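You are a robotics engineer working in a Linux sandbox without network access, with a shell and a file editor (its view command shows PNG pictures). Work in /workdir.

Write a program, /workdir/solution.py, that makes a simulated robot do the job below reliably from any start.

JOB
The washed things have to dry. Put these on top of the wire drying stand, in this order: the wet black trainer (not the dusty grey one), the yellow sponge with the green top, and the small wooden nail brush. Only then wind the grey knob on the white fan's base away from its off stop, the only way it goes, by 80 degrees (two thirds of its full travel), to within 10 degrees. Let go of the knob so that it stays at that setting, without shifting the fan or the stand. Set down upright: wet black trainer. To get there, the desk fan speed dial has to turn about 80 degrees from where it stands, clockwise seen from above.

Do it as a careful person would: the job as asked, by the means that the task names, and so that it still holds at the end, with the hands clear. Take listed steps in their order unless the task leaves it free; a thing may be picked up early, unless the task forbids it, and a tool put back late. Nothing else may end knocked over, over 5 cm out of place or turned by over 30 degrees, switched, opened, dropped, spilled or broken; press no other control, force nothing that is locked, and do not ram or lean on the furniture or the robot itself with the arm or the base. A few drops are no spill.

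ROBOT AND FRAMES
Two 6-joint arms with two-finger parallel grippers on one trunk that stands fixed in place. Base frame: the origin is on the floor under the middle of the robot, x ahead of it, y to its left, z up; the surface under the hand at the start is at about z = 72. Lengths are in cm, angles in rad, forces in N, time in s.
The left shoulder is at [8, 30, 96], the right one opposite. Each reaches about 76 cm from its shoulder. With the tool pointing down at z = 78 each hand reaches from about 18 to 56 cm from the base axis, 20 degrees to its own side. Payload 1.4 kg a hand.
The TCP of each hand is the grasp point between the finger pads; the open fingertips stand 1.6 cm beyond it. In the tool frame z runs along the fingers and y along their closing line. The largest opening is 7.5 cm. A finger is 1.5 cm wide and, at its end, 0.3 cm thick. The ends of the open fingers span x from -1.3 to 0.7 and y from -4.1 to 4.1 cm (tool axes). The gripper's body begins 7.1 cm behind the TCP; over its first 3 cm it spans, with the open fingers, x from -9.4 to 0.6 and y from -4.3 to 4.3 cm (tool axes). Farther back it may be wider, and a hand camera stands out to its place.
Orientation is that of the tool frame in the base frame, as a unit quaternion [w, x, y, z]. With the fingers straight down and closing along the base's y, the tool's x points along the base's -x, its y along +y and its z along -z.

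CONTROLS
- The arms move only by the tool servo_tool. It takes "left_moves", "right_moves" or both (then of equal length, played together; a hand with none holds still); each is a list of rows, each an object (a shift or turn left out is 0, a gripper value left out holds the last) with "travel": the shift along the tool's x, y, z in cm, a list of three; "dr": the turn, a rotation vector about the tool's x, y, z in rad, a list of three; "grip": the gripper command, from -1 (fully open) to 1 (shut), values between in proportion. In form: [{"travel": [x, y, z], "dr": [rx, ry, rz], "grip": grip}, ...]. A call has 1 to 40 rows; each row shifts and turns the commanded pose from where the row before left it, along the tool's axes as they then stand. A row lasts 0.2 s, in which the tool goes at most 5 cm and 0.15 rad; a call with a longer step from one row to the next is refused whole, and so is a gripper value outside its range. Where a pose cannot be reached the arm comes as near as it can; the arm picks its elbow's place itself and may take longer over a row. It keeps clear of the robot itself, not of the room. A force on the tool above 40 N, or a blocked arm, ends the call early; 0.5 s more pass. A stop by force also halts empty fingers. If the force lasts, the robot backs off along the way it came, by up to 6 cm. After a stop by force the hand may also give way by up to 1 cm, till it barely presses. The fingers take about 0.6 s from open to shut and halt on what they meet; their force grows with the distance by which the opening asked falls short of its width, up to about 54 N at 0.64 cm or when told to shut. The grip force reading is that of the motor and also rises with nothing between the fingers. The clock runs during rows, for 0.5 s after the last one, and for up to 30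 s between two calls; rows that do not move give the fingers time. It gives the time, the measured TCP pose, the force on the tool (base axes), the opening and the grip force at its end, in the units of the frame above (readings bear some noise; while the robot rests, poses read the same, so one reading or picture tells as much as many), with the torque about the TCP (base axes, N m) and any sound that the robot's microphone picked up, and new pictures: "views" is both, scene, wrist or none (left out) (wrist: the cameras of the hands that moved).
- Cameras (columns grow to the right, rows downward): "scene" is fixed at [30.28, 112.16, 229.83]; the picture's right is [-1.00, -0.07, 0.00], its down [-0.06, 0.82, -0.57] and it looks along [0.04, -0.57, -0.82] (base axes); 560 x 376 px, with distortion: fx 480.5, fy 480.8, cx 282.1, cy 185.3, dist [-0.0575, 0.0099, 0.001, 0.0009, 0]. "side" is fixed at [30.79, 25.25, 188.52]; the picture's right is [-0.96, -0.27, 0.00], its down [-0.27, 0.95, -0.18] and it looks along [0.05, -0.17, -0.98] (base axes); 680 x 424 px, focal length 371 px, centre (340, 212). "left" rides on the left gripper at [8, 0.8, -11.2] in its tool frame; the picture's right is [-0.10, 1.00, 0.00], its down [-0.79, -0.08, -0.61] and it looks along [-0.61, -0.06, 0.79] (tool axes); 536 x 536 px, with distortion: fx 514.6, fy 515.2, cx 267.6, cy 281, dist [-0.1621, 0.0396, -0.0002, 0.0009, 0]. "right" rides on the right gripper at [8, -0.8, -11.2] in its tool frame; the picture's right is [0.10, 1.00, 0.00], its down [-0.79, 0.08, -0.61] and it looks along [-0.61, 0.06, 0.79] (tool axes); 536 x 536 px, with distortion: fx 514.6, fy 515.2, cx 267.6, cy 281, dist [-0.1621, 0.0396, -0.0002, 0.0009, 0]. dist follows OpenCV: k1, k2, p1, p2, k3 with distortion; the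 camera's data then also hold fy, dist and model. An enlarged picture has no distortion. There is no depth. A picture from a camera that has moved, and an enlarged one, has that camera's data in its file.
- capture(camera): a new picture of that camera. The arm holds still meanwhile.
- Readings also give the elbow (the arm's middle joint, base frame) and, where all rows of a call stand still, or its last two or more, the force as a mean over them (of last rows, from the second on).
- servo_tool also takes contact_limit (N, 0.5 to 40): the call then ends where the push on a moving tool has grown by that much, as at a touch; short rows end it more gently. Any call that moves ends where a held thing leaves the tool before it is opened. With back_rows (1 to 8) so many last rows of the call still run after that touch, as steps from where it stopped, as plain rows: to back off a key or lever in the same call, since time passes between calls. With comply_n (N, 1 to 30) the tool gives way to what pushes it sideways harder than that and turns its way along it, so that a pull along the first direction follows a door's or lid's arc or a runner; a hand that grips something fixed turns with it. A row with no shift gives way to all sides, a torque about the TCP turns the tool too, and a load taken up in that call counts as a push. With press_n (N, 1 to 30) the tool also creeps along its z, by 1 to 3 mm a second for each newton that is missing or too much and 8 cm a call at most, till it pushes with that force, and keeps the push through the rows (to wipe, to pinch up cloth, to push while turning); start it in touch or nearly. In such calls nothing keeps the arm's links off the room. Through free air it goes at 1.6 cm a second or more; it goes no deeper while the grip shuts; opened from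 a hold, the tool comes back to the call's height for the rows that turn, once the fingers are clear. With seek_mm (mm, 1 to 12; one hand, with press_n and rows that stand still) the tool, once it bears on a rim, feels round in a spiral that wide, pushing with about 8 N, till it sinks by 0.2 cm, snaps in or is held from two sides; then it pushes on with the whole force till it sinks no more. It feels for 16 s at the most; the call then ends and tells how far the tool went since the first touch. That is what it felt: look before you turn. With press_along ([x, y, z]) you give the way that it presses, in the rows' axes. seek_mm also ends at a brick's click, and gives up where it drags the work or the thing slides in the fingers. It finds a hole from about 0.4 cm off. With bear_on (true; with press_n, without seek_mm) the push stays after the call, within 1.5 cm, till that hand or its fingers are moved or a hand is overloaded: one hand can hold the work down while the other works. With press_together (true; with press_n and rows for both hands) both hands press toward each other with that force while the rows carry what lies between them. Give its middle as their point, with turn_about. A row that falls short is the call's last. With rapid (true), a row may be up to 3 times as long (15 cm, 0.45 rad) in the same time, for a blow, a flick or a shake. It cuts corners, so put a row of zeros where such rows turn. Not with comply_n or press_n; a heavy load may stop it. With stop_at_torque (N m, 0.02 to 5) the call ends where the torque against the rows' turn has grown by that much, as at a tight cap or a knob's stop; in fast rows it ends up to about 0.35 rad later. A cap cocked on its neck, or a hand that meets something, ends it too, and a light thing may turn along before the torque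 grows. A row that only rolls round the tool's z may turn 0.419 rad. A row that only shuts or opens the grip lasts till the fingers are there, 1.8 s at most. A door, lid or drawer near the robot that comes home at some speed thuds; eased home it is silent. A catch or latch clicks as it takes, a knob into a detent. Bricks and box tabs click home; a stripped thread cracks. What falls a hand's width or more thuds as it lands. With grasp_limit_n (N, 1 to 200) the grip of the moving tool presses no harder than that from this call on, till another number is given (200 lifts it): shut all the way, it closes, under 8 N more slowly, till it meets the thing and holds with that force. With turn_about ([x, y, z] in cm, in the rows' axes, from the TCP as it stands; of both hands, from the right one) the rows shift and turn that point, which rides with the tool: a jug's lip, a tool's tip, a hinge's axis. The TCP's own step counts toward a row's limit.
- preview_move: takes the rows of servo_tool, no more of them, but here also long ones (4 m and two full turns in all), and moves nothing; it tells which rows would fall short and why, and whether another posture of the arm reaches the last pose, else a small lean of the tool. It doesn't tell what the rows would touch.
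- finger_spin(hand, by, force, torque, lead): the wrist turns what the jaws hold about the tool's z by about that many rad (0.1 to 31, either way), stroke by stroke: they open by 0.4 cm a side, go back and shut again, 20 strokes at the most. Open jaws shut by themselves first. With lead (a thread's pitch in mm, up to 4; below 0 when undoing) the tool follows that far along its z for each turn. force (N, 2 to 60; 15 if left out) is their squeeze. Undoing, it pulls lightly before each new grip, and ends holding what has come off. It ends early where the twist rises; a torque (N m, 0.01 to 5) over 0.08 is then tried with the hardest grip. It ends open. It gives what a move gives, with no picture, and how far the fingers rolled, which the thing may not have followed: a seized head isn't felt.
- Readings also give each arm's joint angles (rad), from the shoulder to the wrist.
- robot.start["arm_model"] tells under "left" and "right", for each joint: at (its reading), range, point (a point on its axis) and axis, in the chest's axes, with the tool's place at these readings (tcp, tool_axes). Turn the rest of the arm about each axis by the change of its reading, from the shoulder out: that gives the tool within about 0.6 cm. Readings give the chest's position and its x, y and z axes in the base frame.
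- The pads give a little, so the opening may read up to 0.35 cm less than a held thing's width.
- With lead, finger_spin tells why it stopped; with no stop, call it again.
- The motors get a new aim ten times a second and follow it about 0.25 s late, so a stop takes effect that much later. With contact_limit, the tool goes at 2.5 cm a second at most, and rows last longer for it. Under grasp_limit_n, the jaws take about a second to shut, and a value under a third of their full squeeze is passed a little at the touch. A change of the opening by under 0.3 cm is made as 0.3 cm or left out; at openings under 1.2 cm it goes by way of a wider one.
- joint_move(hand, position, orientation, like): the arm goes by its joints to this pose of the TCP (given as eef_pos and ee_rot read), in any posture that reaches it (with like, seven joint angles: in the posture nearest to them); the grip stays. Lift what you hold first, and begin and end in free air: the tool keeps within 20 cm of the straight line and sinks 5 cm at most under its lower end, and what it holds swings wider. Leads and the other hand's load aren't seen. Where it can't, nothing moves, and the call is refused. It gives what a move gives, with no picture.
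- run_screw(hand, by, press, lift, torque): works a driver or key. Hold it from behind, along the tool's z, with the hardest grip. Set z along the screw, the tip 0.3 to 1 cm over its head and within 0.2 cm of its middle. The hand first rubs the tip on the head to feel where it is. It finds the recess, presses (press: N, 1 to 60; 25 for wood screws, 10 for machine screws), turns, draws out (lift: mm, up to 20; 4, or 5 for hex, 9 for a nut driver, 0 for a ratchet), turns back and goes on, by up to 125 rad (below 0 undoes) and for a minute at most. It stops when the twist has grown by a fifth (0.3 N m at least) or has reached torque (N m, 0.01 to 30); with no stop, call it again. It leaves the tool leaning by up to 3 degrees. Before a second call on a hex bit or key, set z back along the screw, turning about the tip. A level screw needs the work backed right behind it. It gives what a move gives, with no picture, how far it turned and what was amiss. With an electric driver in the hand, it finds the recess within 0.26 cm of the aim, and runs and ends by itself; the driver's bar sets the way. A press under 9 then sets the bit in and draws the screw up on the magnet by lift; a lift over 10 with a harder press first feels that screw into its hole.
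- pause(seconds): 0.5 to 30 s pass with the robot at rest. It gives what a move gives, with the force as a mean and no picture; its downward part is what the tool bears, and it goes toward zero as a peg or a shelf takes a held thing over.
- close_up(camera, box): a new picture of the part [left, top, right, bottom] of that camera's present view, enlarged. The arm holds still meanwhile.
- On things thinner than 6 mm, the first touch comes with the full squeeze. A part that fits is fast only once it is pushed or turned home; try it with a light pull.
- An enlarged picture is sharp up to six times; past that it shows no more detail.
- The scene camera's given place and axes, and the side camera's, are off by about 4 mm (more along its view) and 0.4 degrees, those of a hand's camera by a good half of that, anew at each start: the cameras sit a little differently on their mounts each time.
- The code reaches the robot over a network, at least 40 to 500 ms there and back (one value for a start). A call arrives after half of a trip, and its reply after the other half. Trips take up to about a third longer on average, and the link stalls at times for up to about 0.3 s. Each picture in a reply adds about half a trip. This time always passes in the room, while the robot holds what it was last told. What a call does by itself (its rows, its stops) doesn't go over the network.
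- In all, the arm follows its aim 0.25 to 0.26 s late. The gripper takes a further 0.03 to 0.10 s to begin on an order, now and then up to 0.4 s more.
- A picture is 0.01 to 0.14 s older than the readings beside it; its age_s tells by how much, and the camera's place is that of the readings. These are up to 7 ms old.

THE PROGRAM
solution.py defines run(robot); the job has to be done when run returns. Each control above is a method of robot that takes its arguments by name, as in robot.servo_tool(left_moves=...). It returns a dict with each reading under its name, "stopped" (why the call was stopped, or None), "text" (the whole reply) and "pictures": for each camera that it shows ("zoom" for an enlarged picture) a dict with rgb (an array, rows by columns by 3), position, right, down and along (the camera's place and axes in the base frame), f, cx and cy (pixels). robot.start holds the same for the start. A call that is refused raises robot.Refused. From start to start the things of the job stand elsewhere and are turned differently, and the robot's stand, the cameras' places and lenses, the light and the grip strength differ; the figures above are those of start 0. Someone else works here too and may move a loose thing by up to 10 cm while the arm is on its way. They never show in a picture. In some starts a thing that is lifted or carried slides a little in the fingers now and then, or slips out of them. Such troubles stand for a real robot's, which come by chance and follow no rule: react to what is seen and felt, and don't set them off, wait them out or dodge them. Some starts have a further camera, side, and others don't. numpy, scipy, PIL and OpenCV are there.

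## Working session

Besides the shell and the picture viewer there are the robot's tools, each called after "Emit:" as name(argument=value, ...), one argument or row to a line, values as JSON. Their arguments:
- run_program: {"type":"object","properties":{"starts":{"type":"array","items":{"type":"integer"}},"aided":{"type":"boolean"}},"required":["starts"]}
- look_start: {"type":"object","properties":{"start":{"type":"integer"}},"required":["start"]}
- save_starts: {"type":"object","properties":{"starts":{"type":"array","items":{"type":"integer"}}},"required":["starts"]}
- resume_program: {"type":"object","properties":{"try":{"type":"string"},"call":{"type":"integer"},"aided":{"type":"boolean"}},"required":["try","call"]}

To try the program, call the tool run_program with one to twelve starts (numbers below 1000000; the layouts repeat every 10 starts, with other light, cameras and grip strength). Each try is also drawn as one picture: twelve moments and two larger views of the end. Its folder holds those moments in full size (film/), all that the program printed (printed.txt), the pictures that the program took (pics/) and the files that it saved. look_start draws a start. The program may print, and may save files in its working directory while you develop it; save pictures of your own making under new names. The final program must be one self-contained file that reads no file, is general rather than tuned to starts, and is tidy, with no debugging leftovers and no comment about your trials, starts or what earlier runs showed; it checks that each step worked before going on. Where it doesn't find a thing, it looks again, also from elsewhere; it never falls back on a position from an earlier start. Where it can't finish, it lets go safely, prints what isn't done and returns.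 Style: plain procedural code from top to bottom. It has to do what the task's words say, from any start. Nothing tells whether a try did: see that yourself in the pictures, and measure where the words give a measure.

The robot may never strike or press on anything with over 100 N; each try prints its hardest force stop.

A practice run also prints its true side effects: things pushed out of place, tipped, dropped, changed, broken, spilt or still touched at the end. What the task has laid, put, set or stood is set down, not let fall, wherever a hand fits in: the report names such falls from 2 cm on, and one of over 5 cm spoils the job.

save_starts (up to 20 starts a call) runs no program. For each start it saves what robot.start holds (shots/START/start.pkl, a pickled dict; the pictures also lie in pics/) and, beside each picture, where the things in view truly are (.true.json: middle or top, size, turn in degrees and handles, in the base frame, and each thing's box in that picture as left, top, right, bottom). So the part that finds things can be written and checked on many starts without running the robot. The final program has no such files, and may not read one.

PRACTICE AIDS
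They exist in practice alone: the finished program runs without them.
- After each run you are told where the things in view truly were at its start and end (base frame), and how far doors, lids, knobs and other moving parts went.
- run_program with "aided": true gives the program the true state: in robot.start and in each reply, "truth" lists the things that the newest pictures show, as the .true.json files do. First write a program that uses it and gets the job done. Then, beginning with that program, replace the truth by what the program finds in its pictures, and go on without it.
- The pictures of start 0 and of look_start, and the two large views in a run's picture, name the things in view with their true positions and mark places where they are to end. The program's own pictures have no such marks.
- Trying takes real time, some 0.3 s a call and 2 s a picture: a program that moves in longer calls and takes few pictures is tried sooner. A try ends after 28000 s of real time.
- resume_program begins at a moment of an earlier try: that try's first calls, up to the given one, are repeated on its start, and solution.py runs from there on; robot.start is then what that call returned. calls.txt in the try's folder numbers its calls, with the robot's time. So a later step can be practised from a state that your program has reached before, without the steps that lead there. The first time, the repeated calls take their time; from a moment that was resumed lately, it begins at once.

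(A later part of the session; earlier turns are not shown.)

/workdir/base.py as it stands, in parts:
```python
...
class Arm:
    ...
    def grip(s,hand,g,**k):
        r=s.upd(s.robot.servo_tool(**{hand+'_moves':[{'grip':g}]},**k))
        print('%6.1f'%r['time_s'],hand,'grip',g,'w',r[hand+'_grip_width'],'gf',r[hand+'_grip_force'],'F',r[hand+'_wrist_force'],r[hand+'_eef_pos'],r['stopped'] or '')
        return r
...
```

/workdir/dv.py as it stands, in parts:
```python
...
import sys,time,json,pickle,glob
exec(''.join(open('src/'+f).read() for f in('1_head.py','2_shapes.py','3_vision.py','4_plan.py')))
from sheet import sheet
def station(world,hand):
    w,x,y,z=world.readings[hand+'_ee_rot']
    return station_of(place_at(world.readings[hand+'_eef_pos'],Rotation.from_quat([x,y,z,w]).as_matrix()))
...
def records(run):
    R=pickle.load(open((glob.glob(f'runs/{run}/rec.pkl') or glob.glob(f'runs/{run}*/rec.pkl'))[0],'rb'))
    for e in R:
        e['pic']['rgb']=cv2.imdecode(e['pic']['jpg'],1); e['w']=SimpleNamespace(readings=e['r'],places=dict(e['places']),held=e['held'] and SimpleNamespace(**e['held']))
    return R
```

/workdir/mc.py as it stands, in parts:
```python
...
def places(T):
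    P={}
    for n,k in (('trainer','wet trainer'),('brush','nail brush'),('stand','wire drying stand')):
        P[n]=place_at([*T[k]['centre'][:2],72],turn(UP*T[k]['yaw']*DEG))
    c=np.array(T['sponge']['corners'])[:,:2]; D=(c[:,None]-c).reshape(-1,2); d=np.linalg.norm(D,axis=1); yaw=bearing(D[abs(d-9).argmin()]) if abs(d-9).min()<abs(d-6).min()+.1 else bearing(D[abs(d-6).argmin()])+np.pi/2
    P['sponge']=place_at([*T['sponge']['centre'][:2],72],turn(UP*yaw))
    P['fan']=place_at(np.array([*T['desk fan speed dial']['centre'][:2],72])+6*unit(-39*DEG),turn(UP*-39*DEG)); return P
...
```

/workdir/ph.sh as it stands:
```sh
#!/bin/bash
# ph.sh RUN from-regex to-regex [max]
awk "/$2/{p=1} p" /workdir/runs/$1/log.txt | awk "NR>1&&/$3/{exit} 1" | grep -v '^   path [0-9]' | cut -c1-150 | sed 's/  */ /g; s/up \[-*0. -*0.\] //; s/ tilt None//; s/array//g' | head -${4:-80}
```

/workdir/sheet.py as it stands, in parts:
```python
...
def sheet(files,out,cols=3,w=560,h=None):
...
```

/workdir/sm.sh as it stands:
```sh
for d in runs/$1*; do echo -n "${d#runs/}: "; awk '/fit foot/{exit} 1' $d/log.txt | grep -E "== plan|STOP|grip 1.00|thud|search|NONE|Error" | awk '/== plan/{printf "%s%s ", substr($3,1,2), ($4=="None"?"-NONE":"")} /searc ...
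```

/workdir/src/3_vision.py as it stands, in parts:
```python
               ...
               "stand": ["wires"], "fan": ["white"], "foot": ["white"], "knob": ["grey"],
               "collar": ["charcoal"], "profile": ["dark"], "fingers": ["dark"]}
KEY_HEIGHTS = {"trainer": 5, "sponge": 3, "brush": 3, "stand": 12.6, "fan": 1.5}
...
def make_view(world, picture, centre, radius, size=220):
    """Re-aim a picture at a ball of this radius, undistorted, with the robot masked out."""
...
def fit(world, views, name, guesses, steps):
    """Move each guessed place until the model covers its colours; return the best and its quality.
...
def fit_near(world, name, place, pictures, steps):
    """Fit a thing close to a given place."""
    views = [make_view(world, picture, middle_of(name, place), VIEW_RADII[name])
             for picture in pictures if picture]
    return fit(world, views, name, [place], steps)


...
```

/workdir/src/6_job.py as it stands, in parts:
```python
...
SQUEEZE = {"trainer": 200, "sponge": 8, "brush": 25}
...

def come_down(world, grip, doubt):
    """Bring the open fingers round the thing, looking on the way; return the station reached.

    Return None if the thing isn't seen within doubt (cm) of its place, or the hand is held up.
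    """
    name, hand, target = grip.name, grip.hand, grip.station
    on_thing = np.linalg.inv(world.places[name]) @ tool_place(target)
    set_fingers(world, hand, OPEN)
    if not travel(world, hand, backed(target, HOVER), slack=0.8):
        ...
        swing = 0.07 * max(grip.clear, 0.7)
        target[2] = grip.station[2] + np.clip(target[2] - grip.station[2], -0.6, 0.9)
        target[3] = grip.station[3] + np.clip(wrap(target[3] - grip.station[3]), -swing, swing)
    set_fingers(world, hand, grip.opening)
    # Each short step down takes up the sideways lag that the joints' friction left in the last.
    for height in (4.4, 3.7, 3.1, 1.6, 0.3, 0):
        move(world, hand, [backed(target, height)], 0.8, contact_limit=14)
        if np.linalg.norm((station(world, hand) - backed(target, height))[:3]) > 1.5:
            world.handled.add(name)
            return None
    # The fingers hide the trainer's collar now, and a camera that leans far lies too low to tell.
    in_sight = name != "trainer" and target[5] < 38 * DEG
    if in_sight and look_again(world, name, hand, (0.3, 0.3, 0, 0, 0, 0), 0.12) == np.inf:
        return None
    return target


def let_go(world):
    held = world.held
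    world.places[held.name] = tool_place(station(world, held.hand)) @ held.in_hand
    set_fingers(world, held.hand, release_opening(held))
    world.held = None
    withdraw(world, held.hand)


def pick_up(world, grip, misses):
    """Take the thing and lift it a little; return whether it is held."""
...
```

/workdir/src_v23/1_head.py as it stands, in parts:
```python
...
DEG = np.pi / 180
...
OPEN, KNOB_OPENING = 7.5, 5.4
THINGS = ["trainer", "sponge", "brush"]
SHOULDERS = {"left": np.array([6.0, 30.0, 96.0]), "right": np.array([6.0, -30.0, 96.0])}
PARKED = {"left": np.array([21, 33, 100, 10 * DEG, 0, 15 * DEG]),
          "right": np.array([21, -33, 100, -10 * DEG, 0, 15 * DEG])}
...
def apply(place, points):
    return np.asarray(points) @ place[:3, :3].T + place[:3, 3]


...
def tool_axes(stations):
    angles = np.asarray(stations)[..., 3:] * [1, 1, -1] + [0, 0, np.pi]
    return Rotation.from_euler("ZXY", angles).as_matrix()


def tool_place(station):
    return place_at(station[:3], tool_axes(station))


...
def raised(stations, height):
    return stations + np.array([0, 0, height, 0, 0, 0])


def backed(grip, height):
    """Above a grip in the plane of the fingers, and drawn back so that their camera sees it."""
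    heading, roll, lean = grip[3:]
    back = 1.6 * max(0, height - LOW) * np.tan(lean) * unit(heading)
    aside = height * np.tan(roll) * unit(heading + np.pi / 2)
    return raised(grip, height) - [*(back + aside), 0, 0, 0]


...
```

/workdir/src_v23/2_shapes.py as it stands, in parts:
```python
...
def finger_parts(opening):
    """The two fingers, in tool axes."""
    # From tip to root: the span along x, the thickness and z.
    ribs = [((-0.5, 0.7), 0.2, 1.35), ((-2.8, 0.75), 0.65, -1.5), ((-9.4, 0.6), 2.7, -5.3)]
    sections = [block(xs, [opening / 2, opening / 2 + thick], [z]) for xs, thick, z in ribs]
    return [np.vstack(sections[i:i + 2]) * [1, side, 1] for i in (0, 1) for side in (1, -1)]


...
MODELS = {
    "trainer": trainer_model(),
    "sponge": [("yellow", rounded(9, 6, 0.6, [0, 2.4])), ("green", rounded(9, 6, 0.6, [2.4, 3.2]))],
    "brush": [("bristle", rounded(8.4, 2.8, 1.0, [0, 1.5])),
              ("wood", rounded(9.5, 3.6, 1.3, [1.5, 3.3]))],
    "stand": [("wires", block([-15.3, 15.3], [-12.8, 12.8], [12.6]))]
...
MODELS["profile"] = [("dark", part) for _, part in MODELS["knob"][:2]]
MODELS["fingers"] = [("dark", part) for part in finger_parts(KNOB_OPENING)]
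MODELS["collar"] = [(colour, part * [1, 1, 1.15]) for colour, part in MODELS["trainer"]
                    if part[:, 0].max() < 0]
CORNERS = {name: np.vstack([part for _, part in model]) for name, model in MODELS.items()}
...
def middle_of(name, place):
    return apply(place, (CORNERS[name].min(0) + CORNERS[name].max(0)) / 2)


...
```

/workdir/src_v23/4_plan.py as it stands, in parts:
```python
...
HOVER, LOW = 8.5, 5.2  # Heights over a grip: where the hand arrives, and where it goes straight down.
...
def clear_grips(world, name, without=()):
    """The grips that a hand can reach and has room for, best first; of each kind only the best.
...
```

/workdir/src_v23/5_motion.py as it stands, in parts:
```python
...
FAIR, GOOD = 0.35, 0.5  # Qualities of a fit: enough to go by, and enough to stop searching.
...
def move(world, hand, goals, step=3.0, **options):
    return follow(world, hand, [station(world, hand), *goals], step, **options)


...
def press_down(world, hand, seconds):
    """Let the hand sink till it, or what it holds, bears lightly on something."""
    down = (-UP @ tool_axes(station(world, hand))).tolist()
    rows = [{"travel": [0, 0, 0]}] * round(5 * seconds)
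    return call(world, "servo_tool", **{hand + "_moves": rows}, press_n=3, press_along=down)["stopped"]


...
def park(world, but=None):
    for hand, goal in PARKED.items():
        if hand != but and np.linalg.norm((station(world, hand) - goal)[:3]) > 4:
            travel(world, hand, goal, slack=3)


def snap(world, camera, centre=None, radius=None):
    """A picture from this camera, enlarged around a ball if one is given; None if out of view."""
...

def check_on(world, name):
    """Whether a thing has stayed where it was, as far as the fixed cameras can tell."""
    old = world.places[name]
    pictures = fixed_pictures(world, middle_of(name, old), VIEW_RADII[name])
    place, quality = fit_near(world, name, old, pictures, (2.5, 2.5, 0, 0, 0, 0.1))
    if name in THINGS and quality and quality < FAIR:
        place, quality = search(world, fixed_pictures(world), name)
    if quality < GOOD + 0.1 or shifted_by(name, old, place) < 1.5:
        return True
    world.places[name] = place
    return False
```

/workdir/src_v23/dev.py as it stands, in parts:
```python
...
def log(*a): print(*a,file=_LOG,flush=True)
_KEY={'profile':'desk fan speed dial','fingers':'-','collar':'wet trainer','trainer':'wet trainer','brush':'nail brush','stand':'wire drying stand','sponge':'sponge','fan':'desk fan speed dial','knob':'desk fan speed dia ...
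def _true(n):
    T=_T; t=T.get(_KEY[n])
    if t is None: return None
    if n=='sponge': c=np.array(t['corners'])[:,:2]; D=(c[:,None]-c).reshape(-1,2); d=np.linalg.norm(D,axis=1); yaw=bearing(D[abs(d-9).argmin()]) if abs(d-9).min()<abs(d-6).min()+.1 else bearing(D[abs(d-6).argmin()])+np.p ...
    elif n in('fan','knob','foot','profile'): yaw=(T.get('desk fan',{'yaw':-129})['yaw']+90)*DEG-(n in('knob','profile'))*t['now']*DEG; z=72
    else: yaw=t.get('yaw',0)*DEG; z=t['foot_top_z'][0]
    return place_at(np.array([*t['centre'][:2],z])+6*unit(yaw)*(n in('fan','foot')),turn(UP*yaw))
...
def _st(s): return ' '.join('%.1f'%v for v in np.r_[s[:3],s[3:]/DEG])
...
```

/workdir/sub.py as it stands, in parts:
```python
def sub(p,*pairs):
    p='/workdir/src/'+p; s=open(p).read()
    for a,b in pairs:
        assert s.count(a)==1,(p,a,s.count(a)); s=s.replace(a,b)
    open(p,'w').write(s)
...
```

View /workdir/v/a.png

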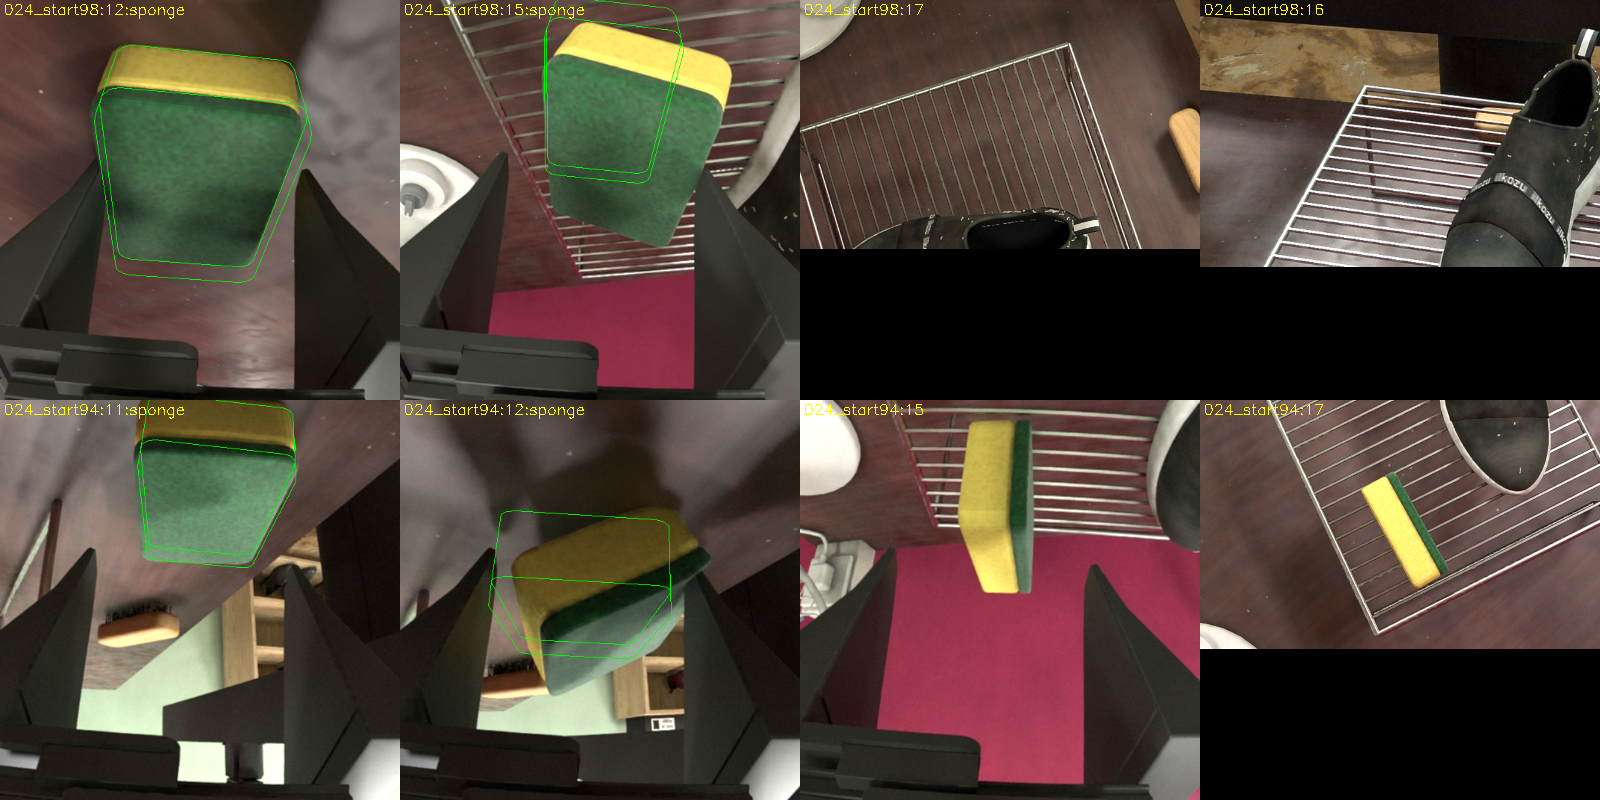

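```bash
cd /workdir && cat > t23.py <<'E'
# sideways errors at the sponge: finger offset in picture, drift between LOW look and last look
exec(open('dv.py').read())
import re
MODELS['fingers']=[("dark", part) for part in finger_parts(7.5)]; CORNERS['fingers']=np.vstack([p for _,p in MODELS['fingers']])
part=int(sys.argv[1]); ims=[]
for d in sorted(glob.glob('runs/02[0-4]*/log.txt'))[part::2]:
    L=open(d).read()
    if '== plan sponge' not in L: continue
    idx=[int(x) for x in re.findall(r'fit sponge #(\d+)',L.split('== plan sponge')[1].split('grip 1.00')[0])]
    if len(idx)<3: continue
    R=records(d.split('/')[1]); lo,la=R[idx[1]],R[idx[2]]; hand=la['camera']; w=la['w']
    P0=w.places['sponge']; tool=tool_place(station(w,hand))
    P,q=fit_near(w,'sponge',P0,[la['pic']],(0.3,0.3,0.3,0,0,0.05))
    rel=lambda X: apply(np.linalg.inv(tool),middle_of('sponge',X))
    offs=[]
    for e in (lo,la):
        t=tool_place(station(e['w'],hand)); v=make_view(e['w'],e['pic'],apply(t,[-1,0,0]),6.5,400); v.valid[:]=True
        F,_=fit(e['w'],[v],'fingers',[t],(.25,.25,.25,0,0,0)); offs.append((np.linalg.inv(t)@F)[:3,3])
    s=station(w,hand)
    print(d[5:8],d[14:16],hand[0],'head %4.0f lean %2.0f'%(s[3]/DEG,s[5]/DEG),'track %5.2f drift %5.2f q %.2f'%(rel(P0)[1],rel(P)[1]-rel(P0)[1],q),'fing %5.2f %5.2f'%(offs[0][1],offs[1][1]),'total %5.2f'%(rel(P)[1]-offs[1][1]),'dx %.1f dz %.1f'%tuple((rel(P)-rel(P0))[[0,2]]))
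E
export OMP_NUM_THREADS=1 OPENBLAS_NUM_THREADS=1; (python3 t23.py 0 > o1.txt & python3 t23.py 1 > o2.txt; wait); sort o1.txt o2.txt
```

```text
020 60 r head   -5 lean 28 track -0.07 drift  0.57 q 0.62 fing -0.06 -0.08 total  0.57 dx -0.5 dz 1.1
020 62 r head    8 lean 42 track  0.02 drift  0.04 q 0.48 fing -0.02 -0.06 total  0.11 dx 0.2 dz -0.5
020 64 r head  108 lean 35 track  0.05 drift  0.68 q 0.47 fing -0.04 -0.08 total  0.81 dx 0.0 dz 0.3
020 65 r head   43 lean 27 track -0.06 drift  0.13 q 0.73 fing -0.02  0.00 total  0.07 dx -0.2 dz 0.1
020 66 r head   72 lean 28 track  0.03 drift -0.42 q 0.59 fing -0.16 -0.17 total -0.22 dx -0.5 dz 0.6
020 67 r head   -9 lean 42 track  0.02 drift -0.01 q 0.57 fing  0.11  0.10 total -0.08 dx -0.1 dz 0.6
020 68 r head   36 lean 20 track  0.03 drift -0.24 q 0.64 fing -0.16 -0.14 total -0.07 dx -0.1 dz 0.5
020 69 r head  114 lean 28 track -0.02 drift -0.08 q 0.33 fing -0.19  0.13 total -0.23 dx 0.0 dz -0.0
021 61 r head    9 lean 28 track  0.03 drift  0.21 q 0.79 fing  0.14  0.17 total  0.07 dx 0.1 dz 0.6
021 63 r head  -43 lean 28 track  0.03 drift  0.05 q 0.81 fing -0.23 -0.26 total  0.34 dx 0.0 dz 0.1
021 66 r head   72 lean 35 track -0.01 drift -0.55 q 0.47 fing -0.18 -0.17 total -0.39 dx -0.5 dz 0.4
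021 68 r head   37 lean 14 track -0.02 drift -0.07 q 0.68 fing -0.14 -0.15 total  0.06 dx -0.3 dz 0.7
022 70 r head   -5 lean 28 track -0.02 drift  0.29 q 0.64 fing -0.16 -0.12 total  0.39 dx -0.4 dz 1.0
022 74 r head  107 lean 35 track  0.34 drift  0.21 q 0.48 fing  0.08  0.05 total  0.50 dx 0.3 dz 0.3
022 78 r head   37 lean 28 track -0.28 drift -0.51 q 0.47 fing -0.05 -0.07 total -0.72 dx -1.1 dz 0.7
023 71 r head    9 lean 28 track  0.05 drift  0.35 q 0.79 fing -0.04 -0.02 total  0.42 dx -0.1 dz 0.5
023 80 r head   -5 lean 28 track -0.13 drift  1.06 q 0.57 fing -0.11 -0.10 total  1.03 dx -0.5 dz 0.7
023 81 r head    9 lean 28 track  0.01 drift  0.18 q 0.80 fing -0.24 -0.18 total  0.38 dx -0.3 dz 0.8
023 82 r head    7 lean 35 track -0.02 drift -0.24 q 0.61 fing  0.02 -0.10 total -0.16 dx 0.1 dz 0.2
023 84 r head  109 lean 35 track  0.00 drift  0.43 q 0.42 fing -0.10 -0.07 total  0.50 dx 0.4 dz -0.1
023 85 r head   44 lean 35 track  0.03 drift  0.05 q 0.61 fing  0.06  0.08 total  0.01 dx -0.5 dz 0.4
023 88 r head   38 lean 14 track -0.16 drift -0.25 q 0.67 fing -0.12 -0.15 total -0.26 dx -0.2 dz 0.7
023 89 r head  114 lean 21 track -0.30 drift -0.09 q 0.41 fing -0.06 -0.04 total -0.35 dx -0.1 dz 0.1
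024 80 r head   -3 lean 28 track -0.05 drift  0.42 q 0.62 fing -0.19 -0.15 total  0.52 dx -0.3 dz 1.0
024 83 r head  -43 lean 28 track -0.05 drift -0.10 q 0.79 fing  0.07  0.06 total -0.21 dx -0.4 dz 0.6
024 86 r head   72 lean 28 track  0.05 drift -0.49 q 0.63 fing -0.07 -0.05 total -0.39 dx -0.3 dz 0.4
024 90 r head   -3 lean 28 track  0.02 drift  0.26 q 0.65 fing -0.01  0.02 total  0.26 dx -0.0 dz 0.9
024 91 r head    9 lean 28 track -0.01 drift  0.15 q 0.80 fing -0.11 -0.07 total  0.22 dx -0.2 dz 0.7
024 94 r head  109 lean 35 track -0.58 drift -0.07 q 0.02 fing -0.19 -0.21 total -0.43 dx -0.9 dz 0.7
024 96 r head   72 lean 28 track  0.07 drift -0.49 q 0.61 fing  0.14  0.28 total -0.70 dx -0.3 dz 0.3
024 98 r head   38 lean 14 track -0.12 drift -0.25 q 0.65 fing  0.25  0.22 total -0.59 dx -0.3 dz 0.7
```

```bash
cd /workdir && cat x_knob.py x_roll.py build.sh && python3 - <<'E'
from sub import *
sub('2_shapes.py',('''MODELS["fingers"] = [("dark", part) for part in finger_parts(KNOB_OPENING)]
''','''MODELS["fingers"] = [("dark", part) for part in finger_parts(KNOB_OPENING)]
MODELS["open fingers"] = [("dark", part) for part in finger_parts(OPEN)]
'''))
sub('3_vision.py',('''"fingers": ["dark"]}''','''"fingers": ["dark"], "open fingers": ["dark"]}'''))
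sub('dev.py',("""'fingers':'-',""","""'fingers':'-','open fingers':'-',"""))
sub('5_motion.py',('''def check_on(world, name):''','''def camera_error(world, hand, view, fingers):
    """How far the fingers seem to lie from where they are read; the same holds for what is near them."""
    tool, everywhere = tool_place(station(world, hand)), SimpleNamespace(**vars(view))
    everywhere.valid = np.ones_like(view.valid)
    return (fit(world, [everywhere], fingers, [tool], (0.25, 0.25, 0.25, 0, 0, 0))[0] - tool)[:3, 3]


def check_on(world, name):'''))
sub('6_job.py',('''def come_down(world, grip, doubt):''','''def centre_on(world, grip, target, on_thing):
    """With the fingertips just over a thing that barely fits between them, line them up with it."""
    name, hand = grip.name, grip.hand
    for _ in range(3):
        at, picture = station(world, hand), snap(world, hand)
        place, quality = fit_near(world, name, world.places[name], [picture], (0.3, 0.3, 0.4, 0, 0, 0.05))
        if quality < FAIR:
            return None
        error = camera_error(world, hand, make_view(world, picture, at[:3], 6.5, 400), "open fingers")
        goal, across = (place @ on_thing)[:3, 3] - error, tool_axes(target)[:, 1]
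        target[:3] += (goal - target[:3]) @ across * across
        log('   centre off %.2f fingers %.2f'%((goal - at[:3]) @ across, error @ across)) #DEV
        if abs((goal - at[:3]) @ across) < 0.22:
            break
        for height in (4.4, 3.7, 3.1):
            move(world, hand, [backed(target, height)], 0.8)
    return target


def come_down(world, grip, doubt):'''),
('''            world.handled.add(name)
            return None
    # The fingers hide''','''            world.handled.add(name)
            return None
        if height == 3.1 and grip.opening == OPEN and centre_on(world, grip, target, on_thing) is None:
            return None
    # The fingers hide'''),
('''(0.3, 0.3, 0, 0, 0, 0), 0.12) == np.inf:
''','''(0.3, 0.3, 0, 0, 0, 0), 0.2) == np.inf:
        world.handled.add(name)
'''))
E
cat > x_sponge.py <<'E'

def _run(robot):
    world = SimpleNamespace(robot=robot, readings=robot.start, places={}, held=None, handled=set(), failed={hand: [] for hand in SHOULDERS})
    for hand in PARKED: move(world, hand, [raised(station(world, hand), 7), PARKED[hand]])
    for n in ('fan','stand',*THINGS): world.places[n]=_true(n)
    for i,sq in enumerate((4,8,14,3,4,6)):
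        SQUEEZE['sponge']=sq
        world.places['sponge']=_true('sponge'); c0=np.array(_T['sponge']['centre'])
        grips=[g for g in clear_grips(world,'sponge') if g.hand=='right' and g.merit>-1]
        g=sorted(grips[:5],key=lambda g:g.station[5])[0 if i<5 else -1]
        log('== cycle',sq,_st(g.station))
        ok=pick_up(world,g,3)
        if not ok: print(sq,'MISS',end=' | '); park(world); continue
        w=world.readings['right_grip_width']
        at=station(world,'right'); move(world,'right',[raised(at,5)],2); move(world,'right',[at],2)
        press_down(world,'right',4.4); w2=world.readings['right_grip_width']; dz=station(world,'right')[2]-g.station[2]
        let_go(world); snap(world,'right'); snap(world,'scene'); z=_T['sponge']['centre'][2]
        print('%dN l%.0f w%.1f/%.1f dz%.1f%s'%(sq,g.station[5]/DEG,w,w2,dz,' STUCK %.1f'%z if z>73.8 else ''),end=' | ')
        if z>73.8: break
E
./build.sh dev x_sponge.py
```

```text
def run(robot):
    world = SimpleNamespace(robot=robot, readings=robot.start, places={}, held=None, handled=set())
    for hand in PARKED:
        move(world, hand, [raised(station(world, hand), 7), PARKED[hand]])
    find(world,['fan','stand','sponge'])
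    set_knob(world,80)

_bg=block_grips
def block_grips(name,place):
    for g in _bg(name,place):
        if abs(g.station[4])>17*DEG: g.merit+=9
        yield g
def set_knob(world,by): pass
#!/bin/bash
# build.sh dev [extra.py] | final
cd /workdir
if [ "$1" = final ]; then cat src/[1-9]_*.py | grep -v '#DEV' > solution.py
else cat src/[1-9]_*.py $2 src/dev.py > solution.py; fi
python3 -c "import ast;ast.parse(open('solution.py').read())" && wc -l solution.py
1389 solution.py
```

Emit:
run_program(
  starts=[98,94,80,96],
  aided=true,
)

```text
start 98: the program ran to its end; ended at 522 s after 221 calls; force stops 0; side effects: none; picture: runs/025_start98/film.png
truly, at the start (base frame, cm): wet trainer middle [36.9, 36.9, 77.5], turned 47.0 degrees; wire drying stand top [49.9, 3.6, 84.8], turned 176.0 degrees; sponge middle [30.0, -29.0, 73.6]; nail brush middle [24.9, 5.3, 73.7], turned 91.0 degrees; desk fan speed dial middle [56.3, -28.2, 76.7], turned to 0.0 degrees (shut 0.0, open 120.0); wire drying stand middle [49.9, 3.6, 78.4], turned 176.0 degrees; desk fan vanes middle [58.5, -30.0, 98.5], turned to -0.6 degrees (shut 0.0, open 180.0); desk fan middle [61.7, -32.6, 91.9], turned -129.0 degrees
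truly, at the end (base frame, cm): wet trainer middle [51.5, 9.6, 90.3], turned -15.0 degrees; wire drying stand top [49.9, 3.6, 84.8], turned 177.0 degrees; sponge middle [42.4, -1.6, 86.4]; nail brush middle [56.8, -3.0, 86.5], turned 40.0 degrees; desk fan speed dial middle [56.3, -28.2, 76.7], turned to 79.3 degrees (shut 0.0, open 120.0); desk fan vanes middle [58.5, -30.0, 98.5], turned to 117230.6 degrees (shut 0.0, open 180.0); desk fan middle [61.7, -32.6, 91.9], turned -129.0 degrees
truly, parts that move: desk fan speed dial turns from 0 (shut) to 120 (open) degrees: 0 at the start, 0 to 79.3 on the way, 79.3 at the end; desk fan vanes turns from 0 (shut) to 180 (open) degrees: -0.6 at the start, -0.6 to 117231 on the way, 117231 at the end
Done: trainer, sponge and brush are on the stand, and the knob is set.

start 94: the program ran to its end; ended at 302 s after 137 calls; force stops 0; side effects: none; picture: runs/025_start94/film.png
truly, at the start (base frame, cm): wet trainer middle [32.7, 36.1, 77.5], turned 26.0 degrees; wire drying stand top [53.4, -0.4, 84.8], turned 166.0 degrees; sponge middle [29.0, -14.1, 73.6]; nail brush middle [27.9, 9.2, 73.7], turned -127.0 degrees; desk fan speed dial middle [56.3, -33.2, 76.7], turned to 0.0 degrees (shut 0.0, open 120.0); desk fan vanes middle [58.5, -35.0, 98.5], turned to -0.6 degrees (shut 0.0, open 180.0); desk fan middle [61.7, -37.6, 91.9], turned -129.0 degrees; wire drying stand middle [53.4, -0.4, 78.4], turned 166.0 degrees; desk fan cord middle [76.3, -47.8, 73.2]
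truly, at the end (base frame, cm): wet trainer middle [52.0, 7.4, 90.3], turned -27.0 degrees; wire drying stand top [53.4, -0.4, 84.8], turned 166.0 degrees; sponge middle [59.2, -8.9, 86.4]; nail brush middle [44.0, -2.1, 86.5], turned -55.0 degrees; desk fan speed dial middle [56.3, -33.1, 76.7], turned to 79.3 degrees (shut 0.0, open 120.0); desk fan vanes middle [58.5, -34.9, 98.5], turned to 109484.6 degrees (shut 0.0, open 180.0); desk fan middle [61.7, -37.6, 91.9], turned -129.0 degrees
truly, parts that move: desk fan speed dial turns from 0 (shut) to 120 (open) degrees: 0 at the start, 0 to 79.3 on the way, 79.3 at the end; desk fan vanes turns from 0 (shut) to 180 (open) degrees: -0.6 at the start, -0.6 to 109485 on the way, 109485 at the end
Done: trainer, sponge and brush are on the stand, and the knob is set.

start 80: the program ran to its end; ended at 274 s after 141 calls; force stops 0; side effects: none; picture: runs/025_start80/film.png
truly, at the start (base frame, cm): wet trainer middle [39.6, 39.9, 77.5], turned -78.0 degrees; wire drying stand top [57.4, 5.8, 84.8], turned -154.0 degrees; sponge middle [38.1, -32.7, 73.6]; nail brush middle [31.5, 12.0, 73.7], turned 63.0 degrees; desk fan speed dial middle [61.3, -28.2, 76.7], turned to 0.0 degrees (shut 0.0, open 120.0); desk fan vanes middle [63.5, -30.0, 98.5], turned to -0.6 degrees (shut 0.0, open 180.0); desk fan middle [66.7, -32.6, 91.9], turned -129.0 degrees; wire drying stand middle [57.4, 5.8, 78.4], turned -154.0 degrees
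truly, at the end (base frame, cm): wet trainer middle [60.4, 9.7, 90.3], turned -28.0 degrees; wire drying stand top [57.4, 5.8, 84.8], turned -153.0 degrees; sponge middle [54.7, -3.1, 86.4]; nail brush middle [47.1, 4.6, 86.5], turned 139.0 degrees; desk fan speed dial middle [61.3, -28.2, 76.7], turned to 79.2 degrees (shut 0.0, open 120.0); desk fan vanes middle [63.5, -30.0, 98.5], turned to 83237.1 degrees (shut 0.0, open 180.0)
truly, parts that move: desk fan speed dial turns from 0 (shut) to 120 (open) degrees: 0 at the start, 0 to 79.2 on the way, 79.2 at the end; desk fan vanes turns from 0 (shut) to 180 (open) degrees: -0.6 at the start, -0.6 to 83237.1 on the way, 83237.1 at the end
Done: trainer, sponge and brush are on the stand, and the knob is set.

start 96: the program ran to its end; ended at 400 s after 161 calls; force stops 0; side effects: none; picture: runs/025_start96/film.png
truly, at the start (base frame, cm): wet trainer middle [53.0, 39.5, 77.5], turned 133.0 degrees; wire drying stand top [49.1, 2.7, 84.8], turned 91.0 degrees; sponge middle [29.5, -24.0, 73.6]; nail brush middle [29.2, 13.4, 73.7], turned -105.0 degrees; desk fan speed dial middle [61.3, -28.2, 76.7], turned to 0.0 degrees (shut 0.0, open 120.0); desk fan vanes middle [63.5, -30.0, 98.5], turned to -0.6 degrees (shut 0.0, open 180.0); desk fan middle [66.7, -32.6, 91.9], turned -129.0 degrees; wire drying stand middle [49.1, 2.7, 78.4], turned 91.0 degrees
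truly, at the end (base frame, cm): wet trainer middle [50.2, 11.7, 90.3], turned -167.0 degrees; wire drying stand top [49.1, 2.7, 84.8], turned 91.0 degrees; sponge middle [54.9, -3.6, 86.4]; nail brush middle [42.9, -3.6, 86.5], turned -111.0 degrees; desk fan speed dial middle [61.3, -28.2, 76.7], turned to 79.3 degrees (shut 0.0, open 120.0); desk fan vanes middle [63.5, -30.0, 98.5], turned to 105750.1 degrees (shut 0.0, open 180.0)
truly, parts that move: desk fan speed dial turns from 0 (shut) to 120 (open) degrees: 0 at the start, 0 to 79.3 on the way, 79.3 at the end; desk fan vanes turns from 0 (shut) to 180 (open) degrees: -0.6 at the start, -0.6 to 105750 on the way, 105750 at the end
Done: trainer, sponge and brush are on the stand, and the knob is set.
```

```bash
cd /workdir && ./sm.sh 025; grep -h centre runs/025*/log.txt; ./ph.sh 025_start98 '== plan brush' 'fit foot' 200 | grep -vE "^ ?[0-9.]+ [lr] n[0-9]+ [0-9]" | head -50; sed -i 's/^def _run(robot)/def run(robot)/' x_sponge.py; ./build.sh dev x_sponge.py
```

```text
025_start80: sf.92 ss.82 st.77 ss.81 sb.90 tr (0.68) (0.68) sp (4.83) br (3.69) (3.65) |-2.5/0.0|75.4/79.2
025_start94: sf.81 ss.87 st.59 ss.73 sb.61 tr (1.1) (0.89) sp (4.7) br (3.58) (3.56) |-0.9/0.0|78.0/79.3
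025_start96: sf.91 ss.86 st.70 ss.69 sb.76 tr (0.94) (0.92) sp (4.94) br sb.76 br sb.77 br (3.76) (3.74) |-2.1/0.0|78.6/79.3
025_start98: sf.79 ss.80 st.55 ss.66 sb.81 tr (0.82) (0.81) sp (5.09) br sb.84 br sb.84 br sb.79 br sb.85 br (3.6) (3.59) |-0.5/0.0|78.3/79.3
   centre off 0.34 fingers -0.12
   centre off -0.06 fingers -0.12
   centre off 0.39 fingers -0.26
   centre off 0.18 fingers -0.22
   centre off -0.42 fingers 0.15
   centre off 0.32 fingers 0.16
   centre off 0.28 fingers 0.12
   centre off -0.36 fingers 0.24
   centre off 0.34 fingers 0.24
   centre off 0.36 fingers 0.26
== plan brush ('right', '24.9 4.8 74.3 91.8 0.0 28.0', '4.4', '->', '53.9 -2.9 87.1 27.3 0.0 28.0', '15.2')
 179.3 r n1 grip -1.00 21.2 -32.8 100.2 -10.3 0.2 16.5 w 7.49 F [-1 2 1] 
 fit brush #21 q 0.96 moved 1.3 err [-0.6 -0.7 -1. -2.2] tilt 0
 fit brush #22 q 0.89 moved 0.7 err [-0.3 -0.1 -1. -3.6] tilt 0
 191.3 r n1 grip -0.65 24.4 4.8 79.0 88.8 -0.2 28.2 w 6.19 F [-2 -2 2] 
 fit brush #23 q 0.04 moved 1.2 err [-0.2 1. -1. -3.6] tilt 0
 search brush #25 q 0.84 (([24.9, 4.8, 72. ]), ([0., 0., 1.])) err [-0. -0.5 0. 0.7] tilt 0
== plan brush ('right', '24.9 4.8 74.3 91.7 0.0 35.0', '3.9', '->', '56.9 -3.1 87.1 37.3 0.0 35.0', '14.9')
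 218.2 r n1 grip -1.00 21.2 -33.3 99.9 -10.0 -0.1 14.9 w 7.49 F [ 0 0 -1] 
 fit brush #26 q 0.93 moved 1.3 err [-0.6 -0.7 -1. -2.1] tilt 0
 fit brush #27 q 0.90 moved 0.5 err [-0.4 -0.3 -1. -3.3] tilt 0
 229.9 r n1 grip -0.65 24.4 4.8 79.0 88.8 -0.2 35.0 w 6.19 F [ 0 -2 1] 
 fit brush #28 q 0.20 moved 1.2 err [-0.1 0.9 -1. -3.3] tilt 0
 search brush #30 q 0.84 (([24.9, 4.8, 72. ]), ([0., 0., 1.])) err [-0. -0.5 0. 0.6] tilt 0
== plan brush ('right', '25.0 1.8 74.3 91.6 0.0 28.0', '3.3', '->', '53.9 -2.9 87.1 17.3 0.0 28.0', '14.1')
 256.5 r n1 grip -1.00 21.2 -33.3 100.1 -9.7 -0.1 14.8 w 7.49 F [ 0 0 -1] 
 fit brush #31 q 0.79 moved 2.4 err [-0.6 0.8 -1.7 -3.5] tilt 0
 fit brush #32 q 0.81 moved 0.9 err [-0.1 1.6 -1.7 -3.8] tilt 0
 268.5 r n1 grip -0.65 24.2 3.2 79.0 87.3 -0.2 28.1 w 6.19 F [ 0 -1 1] 
 fit brush #33 q 0.19 moved 0.3 err [-0.2 1.9 -1.7 -3.8] tilt 0
 287.0 l n1 grip -1.00 20.6 32.9 100.3 10.2 -0.2 15.7 w 7.5 F [0 2 1] 
 search brush #34 q 0.79 (([25. , 7.3, 72. ]), ([0., 0., 1.])) err [0.1 2. 0. 0.3] tilt 0
== plan brush ('right', '25.0 7.3 74.3 91.3 0.0 28.0', '4.4', '->', '53.9 -2.9 87.1 27.3 0.0 28.0', '15.2')
 302.9 r n1 grip -1.00 20.8 -33.2 100.1 -10.3 -0.1 14.5 w 7.49 F [-1 1 -2] 
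 fit brush #35 q 0.96 moved 2.7 err [-0.7 0. -1.4 -3. ] tilt 0
 fit brush #36 q 0.93 moved 0.6 err [-0.3 0.3 -1.4 -4.4] tilt 0
 315.1 r n1 grip -0.65 24.1 5.2 78.7 88.0 -0.2 28.0 w 6.19 F [-1 -1 2] 
 fit brush #37 q 0.09 moved 1.2 err [-0.1 1.5 -1.4 -4.4] tilt 0
 search brush #39 q 0.85 (([24.9, 4.8, 72. ]), ([0., 0., 1.])) err [-0. -0.5 0. 0.8] tilt 0
== plan brush ('right', '24.9 4.8 74.3 91.8 0.0 42.0', '2.9', '->', '56.9 -3.1 87.1 37.3 0.0 42.0', '13.9')
 346.2 r n1 grip -1.00 21.0 -33.3 99.9 -9.9 0.0 14.9 w 7.49 F [-1 0 -1] 
 fit brush #40 q 0.90 moved 1.4 err [-0.7 -0.7 -1.1 -1.7] tilt 0
 fit brush #41 q 0.81 moved 1.0 err [-0.3 -0. -1.1 -4.6] tilt 0
 358.7 r n1 grip -0.65 24.2 4.4 78.9 89.2 0.3 41.8 w 6.19 F [-1 -2 1] 
 truth nail brush [24.3, 5.3, 73.7] 91.0 1 
 370.2 r n1 grip 1.00 24.6 5.2 73.7 86.7 -0.3 42.1 w 3.6 F [-1 1 0] 
 371.8 r n1 grip 1.00 24.6 5.3 73.7 86.9 -0.3 42.2 w 3.59 F [0 0 1] 
 truth nail brush [23.8, 4.6, 77.8] 90.0 2 
 truth nail brush [24.4, 5.4, 78.9] 90.0 1 
 truth nail brush [56.0, -3.0, 92.9] 42.0 2 
 truth nail brush [56.3, -3.2, 92.1] 41.0 1 
 fit stand #43 q 0.80 moved 0.3 err [-0.3 -0.2 0. -0.3] tilt 0
 truth nail brush [56.8, -3.0, 86.5] 40.0 1 
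 391.6 r n22 PRESS 57.5 -3.0 86.4 36.8 0.0 43.4 w 3.58 F [0 0 2] 
 393.0 r n1 grip -0.36 57.5 -3.1 86.0 36.8 -0.1 43.1 w 5.07 F [-3 -1 2] 
 fit brush #44 q 0.59 moved 1.5 err [-1. -0.7 0. 1.8] tilt 0
 fit brush #46 q 0.75 moved 1.0 err [-0.1 -0.3 0. 0.6] tilt 0
 fit trainer #48 q 0.64 moved 0.1 err [-1.1 -0.5 0. 2.4] tilt 0
 fit sponge #50 q 0.76 up [ 0. -0.] moved 0.5 err [-0.7 -0. -0. -0.6]
 fit brush #52 q 0.74 moved 0.2 err [-0.2 -0.3 0. -1.3] tilt 0
1389 solution.py
```

Emit:
run_program(
  starts=[98,94,80,96],
  aided=true,
)

```text
start 98: the program ran to its end; ended at 275 s after 164 calls; force stops 0; side effects: none; picture: runs/026_start98/film.png
truly, at the start (base frame, cm): wet trainer middle [36.9, 36.9, 77.5], turned 47.0 degrees; wire drying stand top [49.9, 3.6, 84.8], turned 176.0 degrees; sponge middle [30.0, -29.0, 73.6]; nail brush middle [24.9, 5.3, 73.7], turned 91.0 degrees; desk fan speed dial middle [56.3, -28.2, 76.7], turned to 0.0 degrees (shut 0.0, open 120.0); wire drying stand middle [49.9, 3.6, 78.4], turned 176.0 degrees; desk fan vanes middle [58.5, -30.0, 98.5], turned to -0.6 degrees (shut 0.0, open 180.0); desk fan middle [61.7, -32.6, 91.9], turned -129.0 degrees
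truly, at the end (base frame, cm): wet trainer middle [36.9, 36.9, 77.5], turned 47.0 degrees; wire drying stand top [49.9, 3.6, 84.8], turned 176.0 degrees; sponge middle [30.4, -28.7, 73.6]; nail brush middle [24.9, 5.3, 73.7], turned 91.0 degrees; desk fan speed dial middle [56.3, -28.2, 76.7], turned to 0.0 degrees (shut 0.0, open 120.0); desk fan middle [61.7, -32.6, 91.9], turned -129.0 degrees; desk fan vanes middle [58.5, -30.0, 98.5], turned to -0.6 degrees (shut 0.0, open 180.0); wire drying stand middle [49.9, 3.6, 78.4], turned 176.0 degrees
truly, parts that move: desk fan speed dial turns from 0 (shut) to 120 (open) degrees: 0 at the start, 0 to 0 on the way, 0 at the end; desk fan vanes turns from 0 (shut) to 180 (open) degrees: -0.6 at the start, -0.6 to -0.6 on the way, -0.6 at the end
4N l0 w5.6/5.6 dz2.6 | 8N l0 w4.6/4.6 dz2.6 | 14N l7 w2.9/2.9 dz2.6 | 3N l0 w6.0/6.0 dz2.3 | 4N l0 w5.6/5.6 dz2.3 | 6N l21 w4.7/4.7 dz1.6 |

start 94: the program ran to its end; ended at 54 s after 37 calls; force stops 0; side effects: sponge is still touched; picture: runs/026_start94/film.png
truly, at the start (base frame, cm): wet trainer middle [32.7, 36.1, 77.5], turned 26.0 degrees; wire drying stand top [53.4, -0.4, 84.8], turned 166.0 degrees; sponge middle [29.0, -14.1, 73.6]; nail brush middle [27.9, 9.2, 73.7], turned -127.0 degrees; desk fan speed dial middle [56.3, -33.2, 76.7], turned to 0.0 degrees (shut 0.0, open 120.0); desk fan vanes middle [58.5, -35.0, 98.5], turned to -0.6 degrees (shut 0.0, open 180.0); desk fan middle [61.7, -37.6, 91.9], turned -129.0 degrees; wire drying stand middle [53.4, -0.4, 78.4], turned 166.0 degrees; desk fan cord middle [76.3, -47.8, 73.2]
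truly, at the end (base frame, cm): wet trainer middle [32.7, 36.1, 77.5], turned 26.0 degrees; wire drying stand top [53.4, -0.4, 84.8], turned 166.0 degrees; sponge middle [29.7, -13.3, 79.0]; nail brush middle [27.9, 9.2, 73.7], turned -127.0 degrees; desk fan speed dial middle [56.3, -33.2, 76.7], turned to 0.0 degrees (shut 0.0, open 120.0); wire drying stand middle [53.4, -0.4, 78.4], turned 166.0 degrees; desk fan vanes middle [58.5, -35.0, 98.5], turned to -0.6 degrees (shut 0.0, open 180.0); desk fan middle [61.7, -37.6, 91.9], turned -129.0 degrees
truly, parts that move: desk fan speed dial turns from 0 (shut) to 120 (open) degrees: 0 at the start, 0 to 0 on the way, 0 at the end; desk fan vanes turns from 0 (shut) to 180 (open) degrees: -0.6 at the start, -0.6 to -0.6 on the way, -0.6 at the end
4N l7 w5.8/5.8 dz1.2 STUCK 79.1 |

start 80: the program ran to its end; ended at 204 s after 156 calls; force stops 0; side effects: none; picture: runs/026_start80/film.png
truly, at the start (base frame, cm): wet trainer middle [39.6, 39.9, 77.5], turned -78.0 degrees; wire drying stand top [57.4, 5.8, 84.8], turned -154.0 degrees; sponge middle [38.1, -32.7, 73.6]; nail brush middle [31.5, 12.0, 73.7], turned 63.0 degrees; desk fan speed dial middle [61.3, -28.2, 76.7], turned to 0.0 degrees (shut 0.0, open 120.0); desk fan vanes middle [63.5, -30.0, 98.5], turned to -0.6 degrees (shut 0.0, open 180.0); desk fan middle [66.7, -32.6, 91.9], turned -129.0 degrees; wire drying stand middle [57.4, 5.8, 78.4], turned -154.0 degrees
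truly, at the end (base frame, cm): wet trainer middle [39.6, 39.9, 77.5], turned -78.0 degrees; wire drying stand top [57.4, 5.8, 84.8], turned -154.0 degrees; sponge middle [39.1, -34.2, 73.6]; nail brush middle [31.5, 12.0, 73.7], turned 63.0 degrees; desk fan speed dial middle [61.3, -28.2, 76.7], turned to 0.0 degrees (shut 0.0, open 120.0); desk fan middle [66.7, -32.6, 91.9], turned -129.0 degrees; desk fan vanes middle [63.5, -30.0, 98.5], turned to -0.6 degrees (shut 0.0, open 180.0)
truly, parts that move: desk fan speed dial turns from 0 (shut) to 120 (open) degrees: 0 at the start, 0 to 0 on the way, 0 at the end; desk fan vanes turns from 0 (shut) to 180 (open) degrees: -0.6 at the start, -0.6 to -0.6 on the way, -0.6 at the end
4N l7 w5.5/5.5 dz0.5 | 8N l7 w4.6/4.6 dz0.4 | 14N l7 w3.2/3.2 dz0.8 | 3N l7 w6.0/6.0 dz0.4 | 4N l7 w5.8/5.8 dz0.4 | 6N l35 w4.7/4.7 dz0.5 |

start 96: the program ran to its end; ended at 290 s after 170 calls; force stops 0; side effects: none; picture: runs/026_start96/film.png
truly, at the start (base frame, cm): wet trainer middle [53.0, 39.5, 77.5], turned 133.0 degrees; wire drying stand top [49.1, 2.7, 84.8], turned 91.0 degrees; sponge middle [29.5, -24.0, 73.6]; nail brush middle [29.2, 13.4, 73.7], turned -105.0 degrees; desk fan speed dial middle [61.3, -28.2, 76.7], turned to 0.0 degrees (shut 0.0, open 120.0); desk fan vanes middle [63.5, -30.0, 98.5], turned to -0.6 degrees (shut 0.0, open 180.0); desk fan middle [66.7, -32.6, 91.9], turned -129.0 degrees; wire drying stand middle [49.1, 2.7, 78.4], turned 91.0 degrees
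truly, at the end (base frame, cm): wet trainer middle [53.0, 39.5, 77.5], turned 133.0 degrees; wire drying stand top [49.1, 2.7, 84.8], turned 91.0 degrees; sponge middle [29.2, -23.9, 73.6]; nail brush middle [29.2, 13.4, 73.7], turned -105.0 degrees; desk fan speed dial middle [61.3, -28.2, 76.7], turned to 0.0 degrees (shut 0.0, open 120.0); wire drying stand middle [49.1, 2.7, 78.4], turned 91.0 degrees; desk fan middle [66.7, -32.6, 91.9], turned -129.0 degrees; desk fan vanes middle [63.5, -30.0, 98.5], turned to -0.6 degrees (shut 0.0, open 180.0)
truly, parts that move: desk fan speed dial turns from 0 (shut) to 120 (open) degrees: 0 at the start, 0 to 0 on the way, 0 at the end; desk fan vanes turns from 0 (shut) to 180 (open) degrees: -0.6 at the start, -0.6 to -0.6 on the way, -0.6 at the end
4N l7 w5.8/5.8 dz2.0 | 8N l7 w4.3/4.3 dz2.3 | 14 MISS | 3N l14 w5.7/5.7 dz1.9 | 4N l14 w5.8/5.8 dz2.0 | 6N l42 w5.0/5.0 dz0.2 |
```

```bash
cd /workdir && ./ph.sh 026_start94 'centre off' 'zzz'; python3 - <<'E'
exec(open('dv.py').read())
R=records('026_start94'); print([(i,e['camera']) for i,e in enumerate(R)])
ims=[R[i]['pic']['rgb'][:,:,::-1] for i in (-4,-3,-2)]
sheet(ims,'v/a.png',3,536,536)
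E
```

```text
 centre off 0.33 fingers -0.39
 21.5 r n2 27.9 -12.9 78.8 -73.3 -0.9 7.4 w 7.5 F [ 0 0 -3] 
 22.4 r n1 28.3 -12.6 79.1 -73.3 -0.4 6.9 w 7.5 F [ 0 0 -1] 
 23.4 r n1 29.0 -12.2 79.0 -73.4 1.5 6.3 w 7.5 F [0 1 2] 
 fit sponge #3 q 0.84 moved 0.5 err [-0.9 1.1 0.7 2.4]
 fit open fingers #3 q 0.23 up [ 3. -6.] moved 0.5 
 centre off -0.67 fingers -0.39
 27.0 r n2 28.0 -12.9 79.0 -73.4 -1.2 7.0 w 7.5 F [ 0 2 -3] 
 27.9 r n1 28.2 -12.7 79.0 -73.2 -0.4 7.2 w 7.5 F [ 1 0 -1] 
 28.9 r n1 28.9 -12.3 78.8 -73.1 1.5 6.8 w 7.5 F [1 0 2] 
 fit sponge #4 q 0.84 moved 0.6 err [-0.9 1.2 0.6 3.6]
 fit open fingers #4 q 0.23 up [ 3. -6.] moved 0.5 
 centre off -0.52 fingers -0.41
 31.5 r n2 28.0 -12.8 79.0 -73.1 -1.1 7.5 w 7.5 F [-2 0 -2] 
 32.4 r n1 28.6 -12.5 79.1 -73.3 0.4 7.0 w 7.5 F [ 4 3 -2] 
 33.5 r n2 28.7 -12.3 78.8 -73.1 0.9 6.9 w 7.5 F [-1 0 1] 
 35.1 r n3 28.4 -12.5 76.7 -73.0 0.1 6.8 w 7.5 F [-1 0 2] 
 36.4 r n2 28.4 -12.6 75.4 -73.3 -0.3 6.9 w 7.5 F [-1 -1 2] 
 37.3 r n1 28.4 -12.6 75.2 -73.3 -0.2 6.9 w 7.5 F [-1 0 2] 
 fit sponge #5 q 0.72 moved 0.2 err [-1.1 1.2 1.1 2.6]
 truth sponge [29.1, -14.1, 73.6] 
 39.9 r n1 grip 1.00 28.4 -12.6 75.2 -73.3 -0.2 6.9 w 5.83 F [-3 -1 3] 
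 truth sponge [28.7, -14.4, 78.1] 
 41.9 r n6 27.9 -12.8 79.8 -73.1 -0.9 7.4 w 5.82 F [ 0 0 -2] 
 truth sponge [28.5, -14.5, 82.9] 
 43.3 r n3 27.8 -12.9 84.6 -73.1 -0.9 7.4 w 5.82 F [-1 0 -3] 
 truth sponge [29.2, -14.0, 79.0] 
 44.6 r n3 28.5 -12.4 80.6 -73.2 0.2 7.0 w 5.82 F [-2 -2 3] 
 truth sponge [29.2, -14.0, 73.8] 
 49.8 r n22 PRESS 28.4 -12.4 75.5 -73.2 0.0 7.1 w 5.82 F [-1 -2 2] 
 truth sponge [29.1, -14.1, 73.6] 
 51.0 r n1 grip -1.00 28.4 -12.5 75.4 -73.2 -0.1 7.1 w 7.5 F [-2 0 1] 
 truth sponge [29.6, -13.2, 79.0] 
 53.3 r n8 27.9 -12.1 83.3 -73.1 -1.3 7.5 w 7.5 F [ 1 1 -4] 
 truth sponge [29.6, -13.3, 79.1] 
cpu 7.0798355630000005
[(0, 'right'), (1, 'right'), (2, 'right'), (3, 'right'), (4, 'right'), (5, 'right'), (6, 'right'), (7, 'scene')]
```

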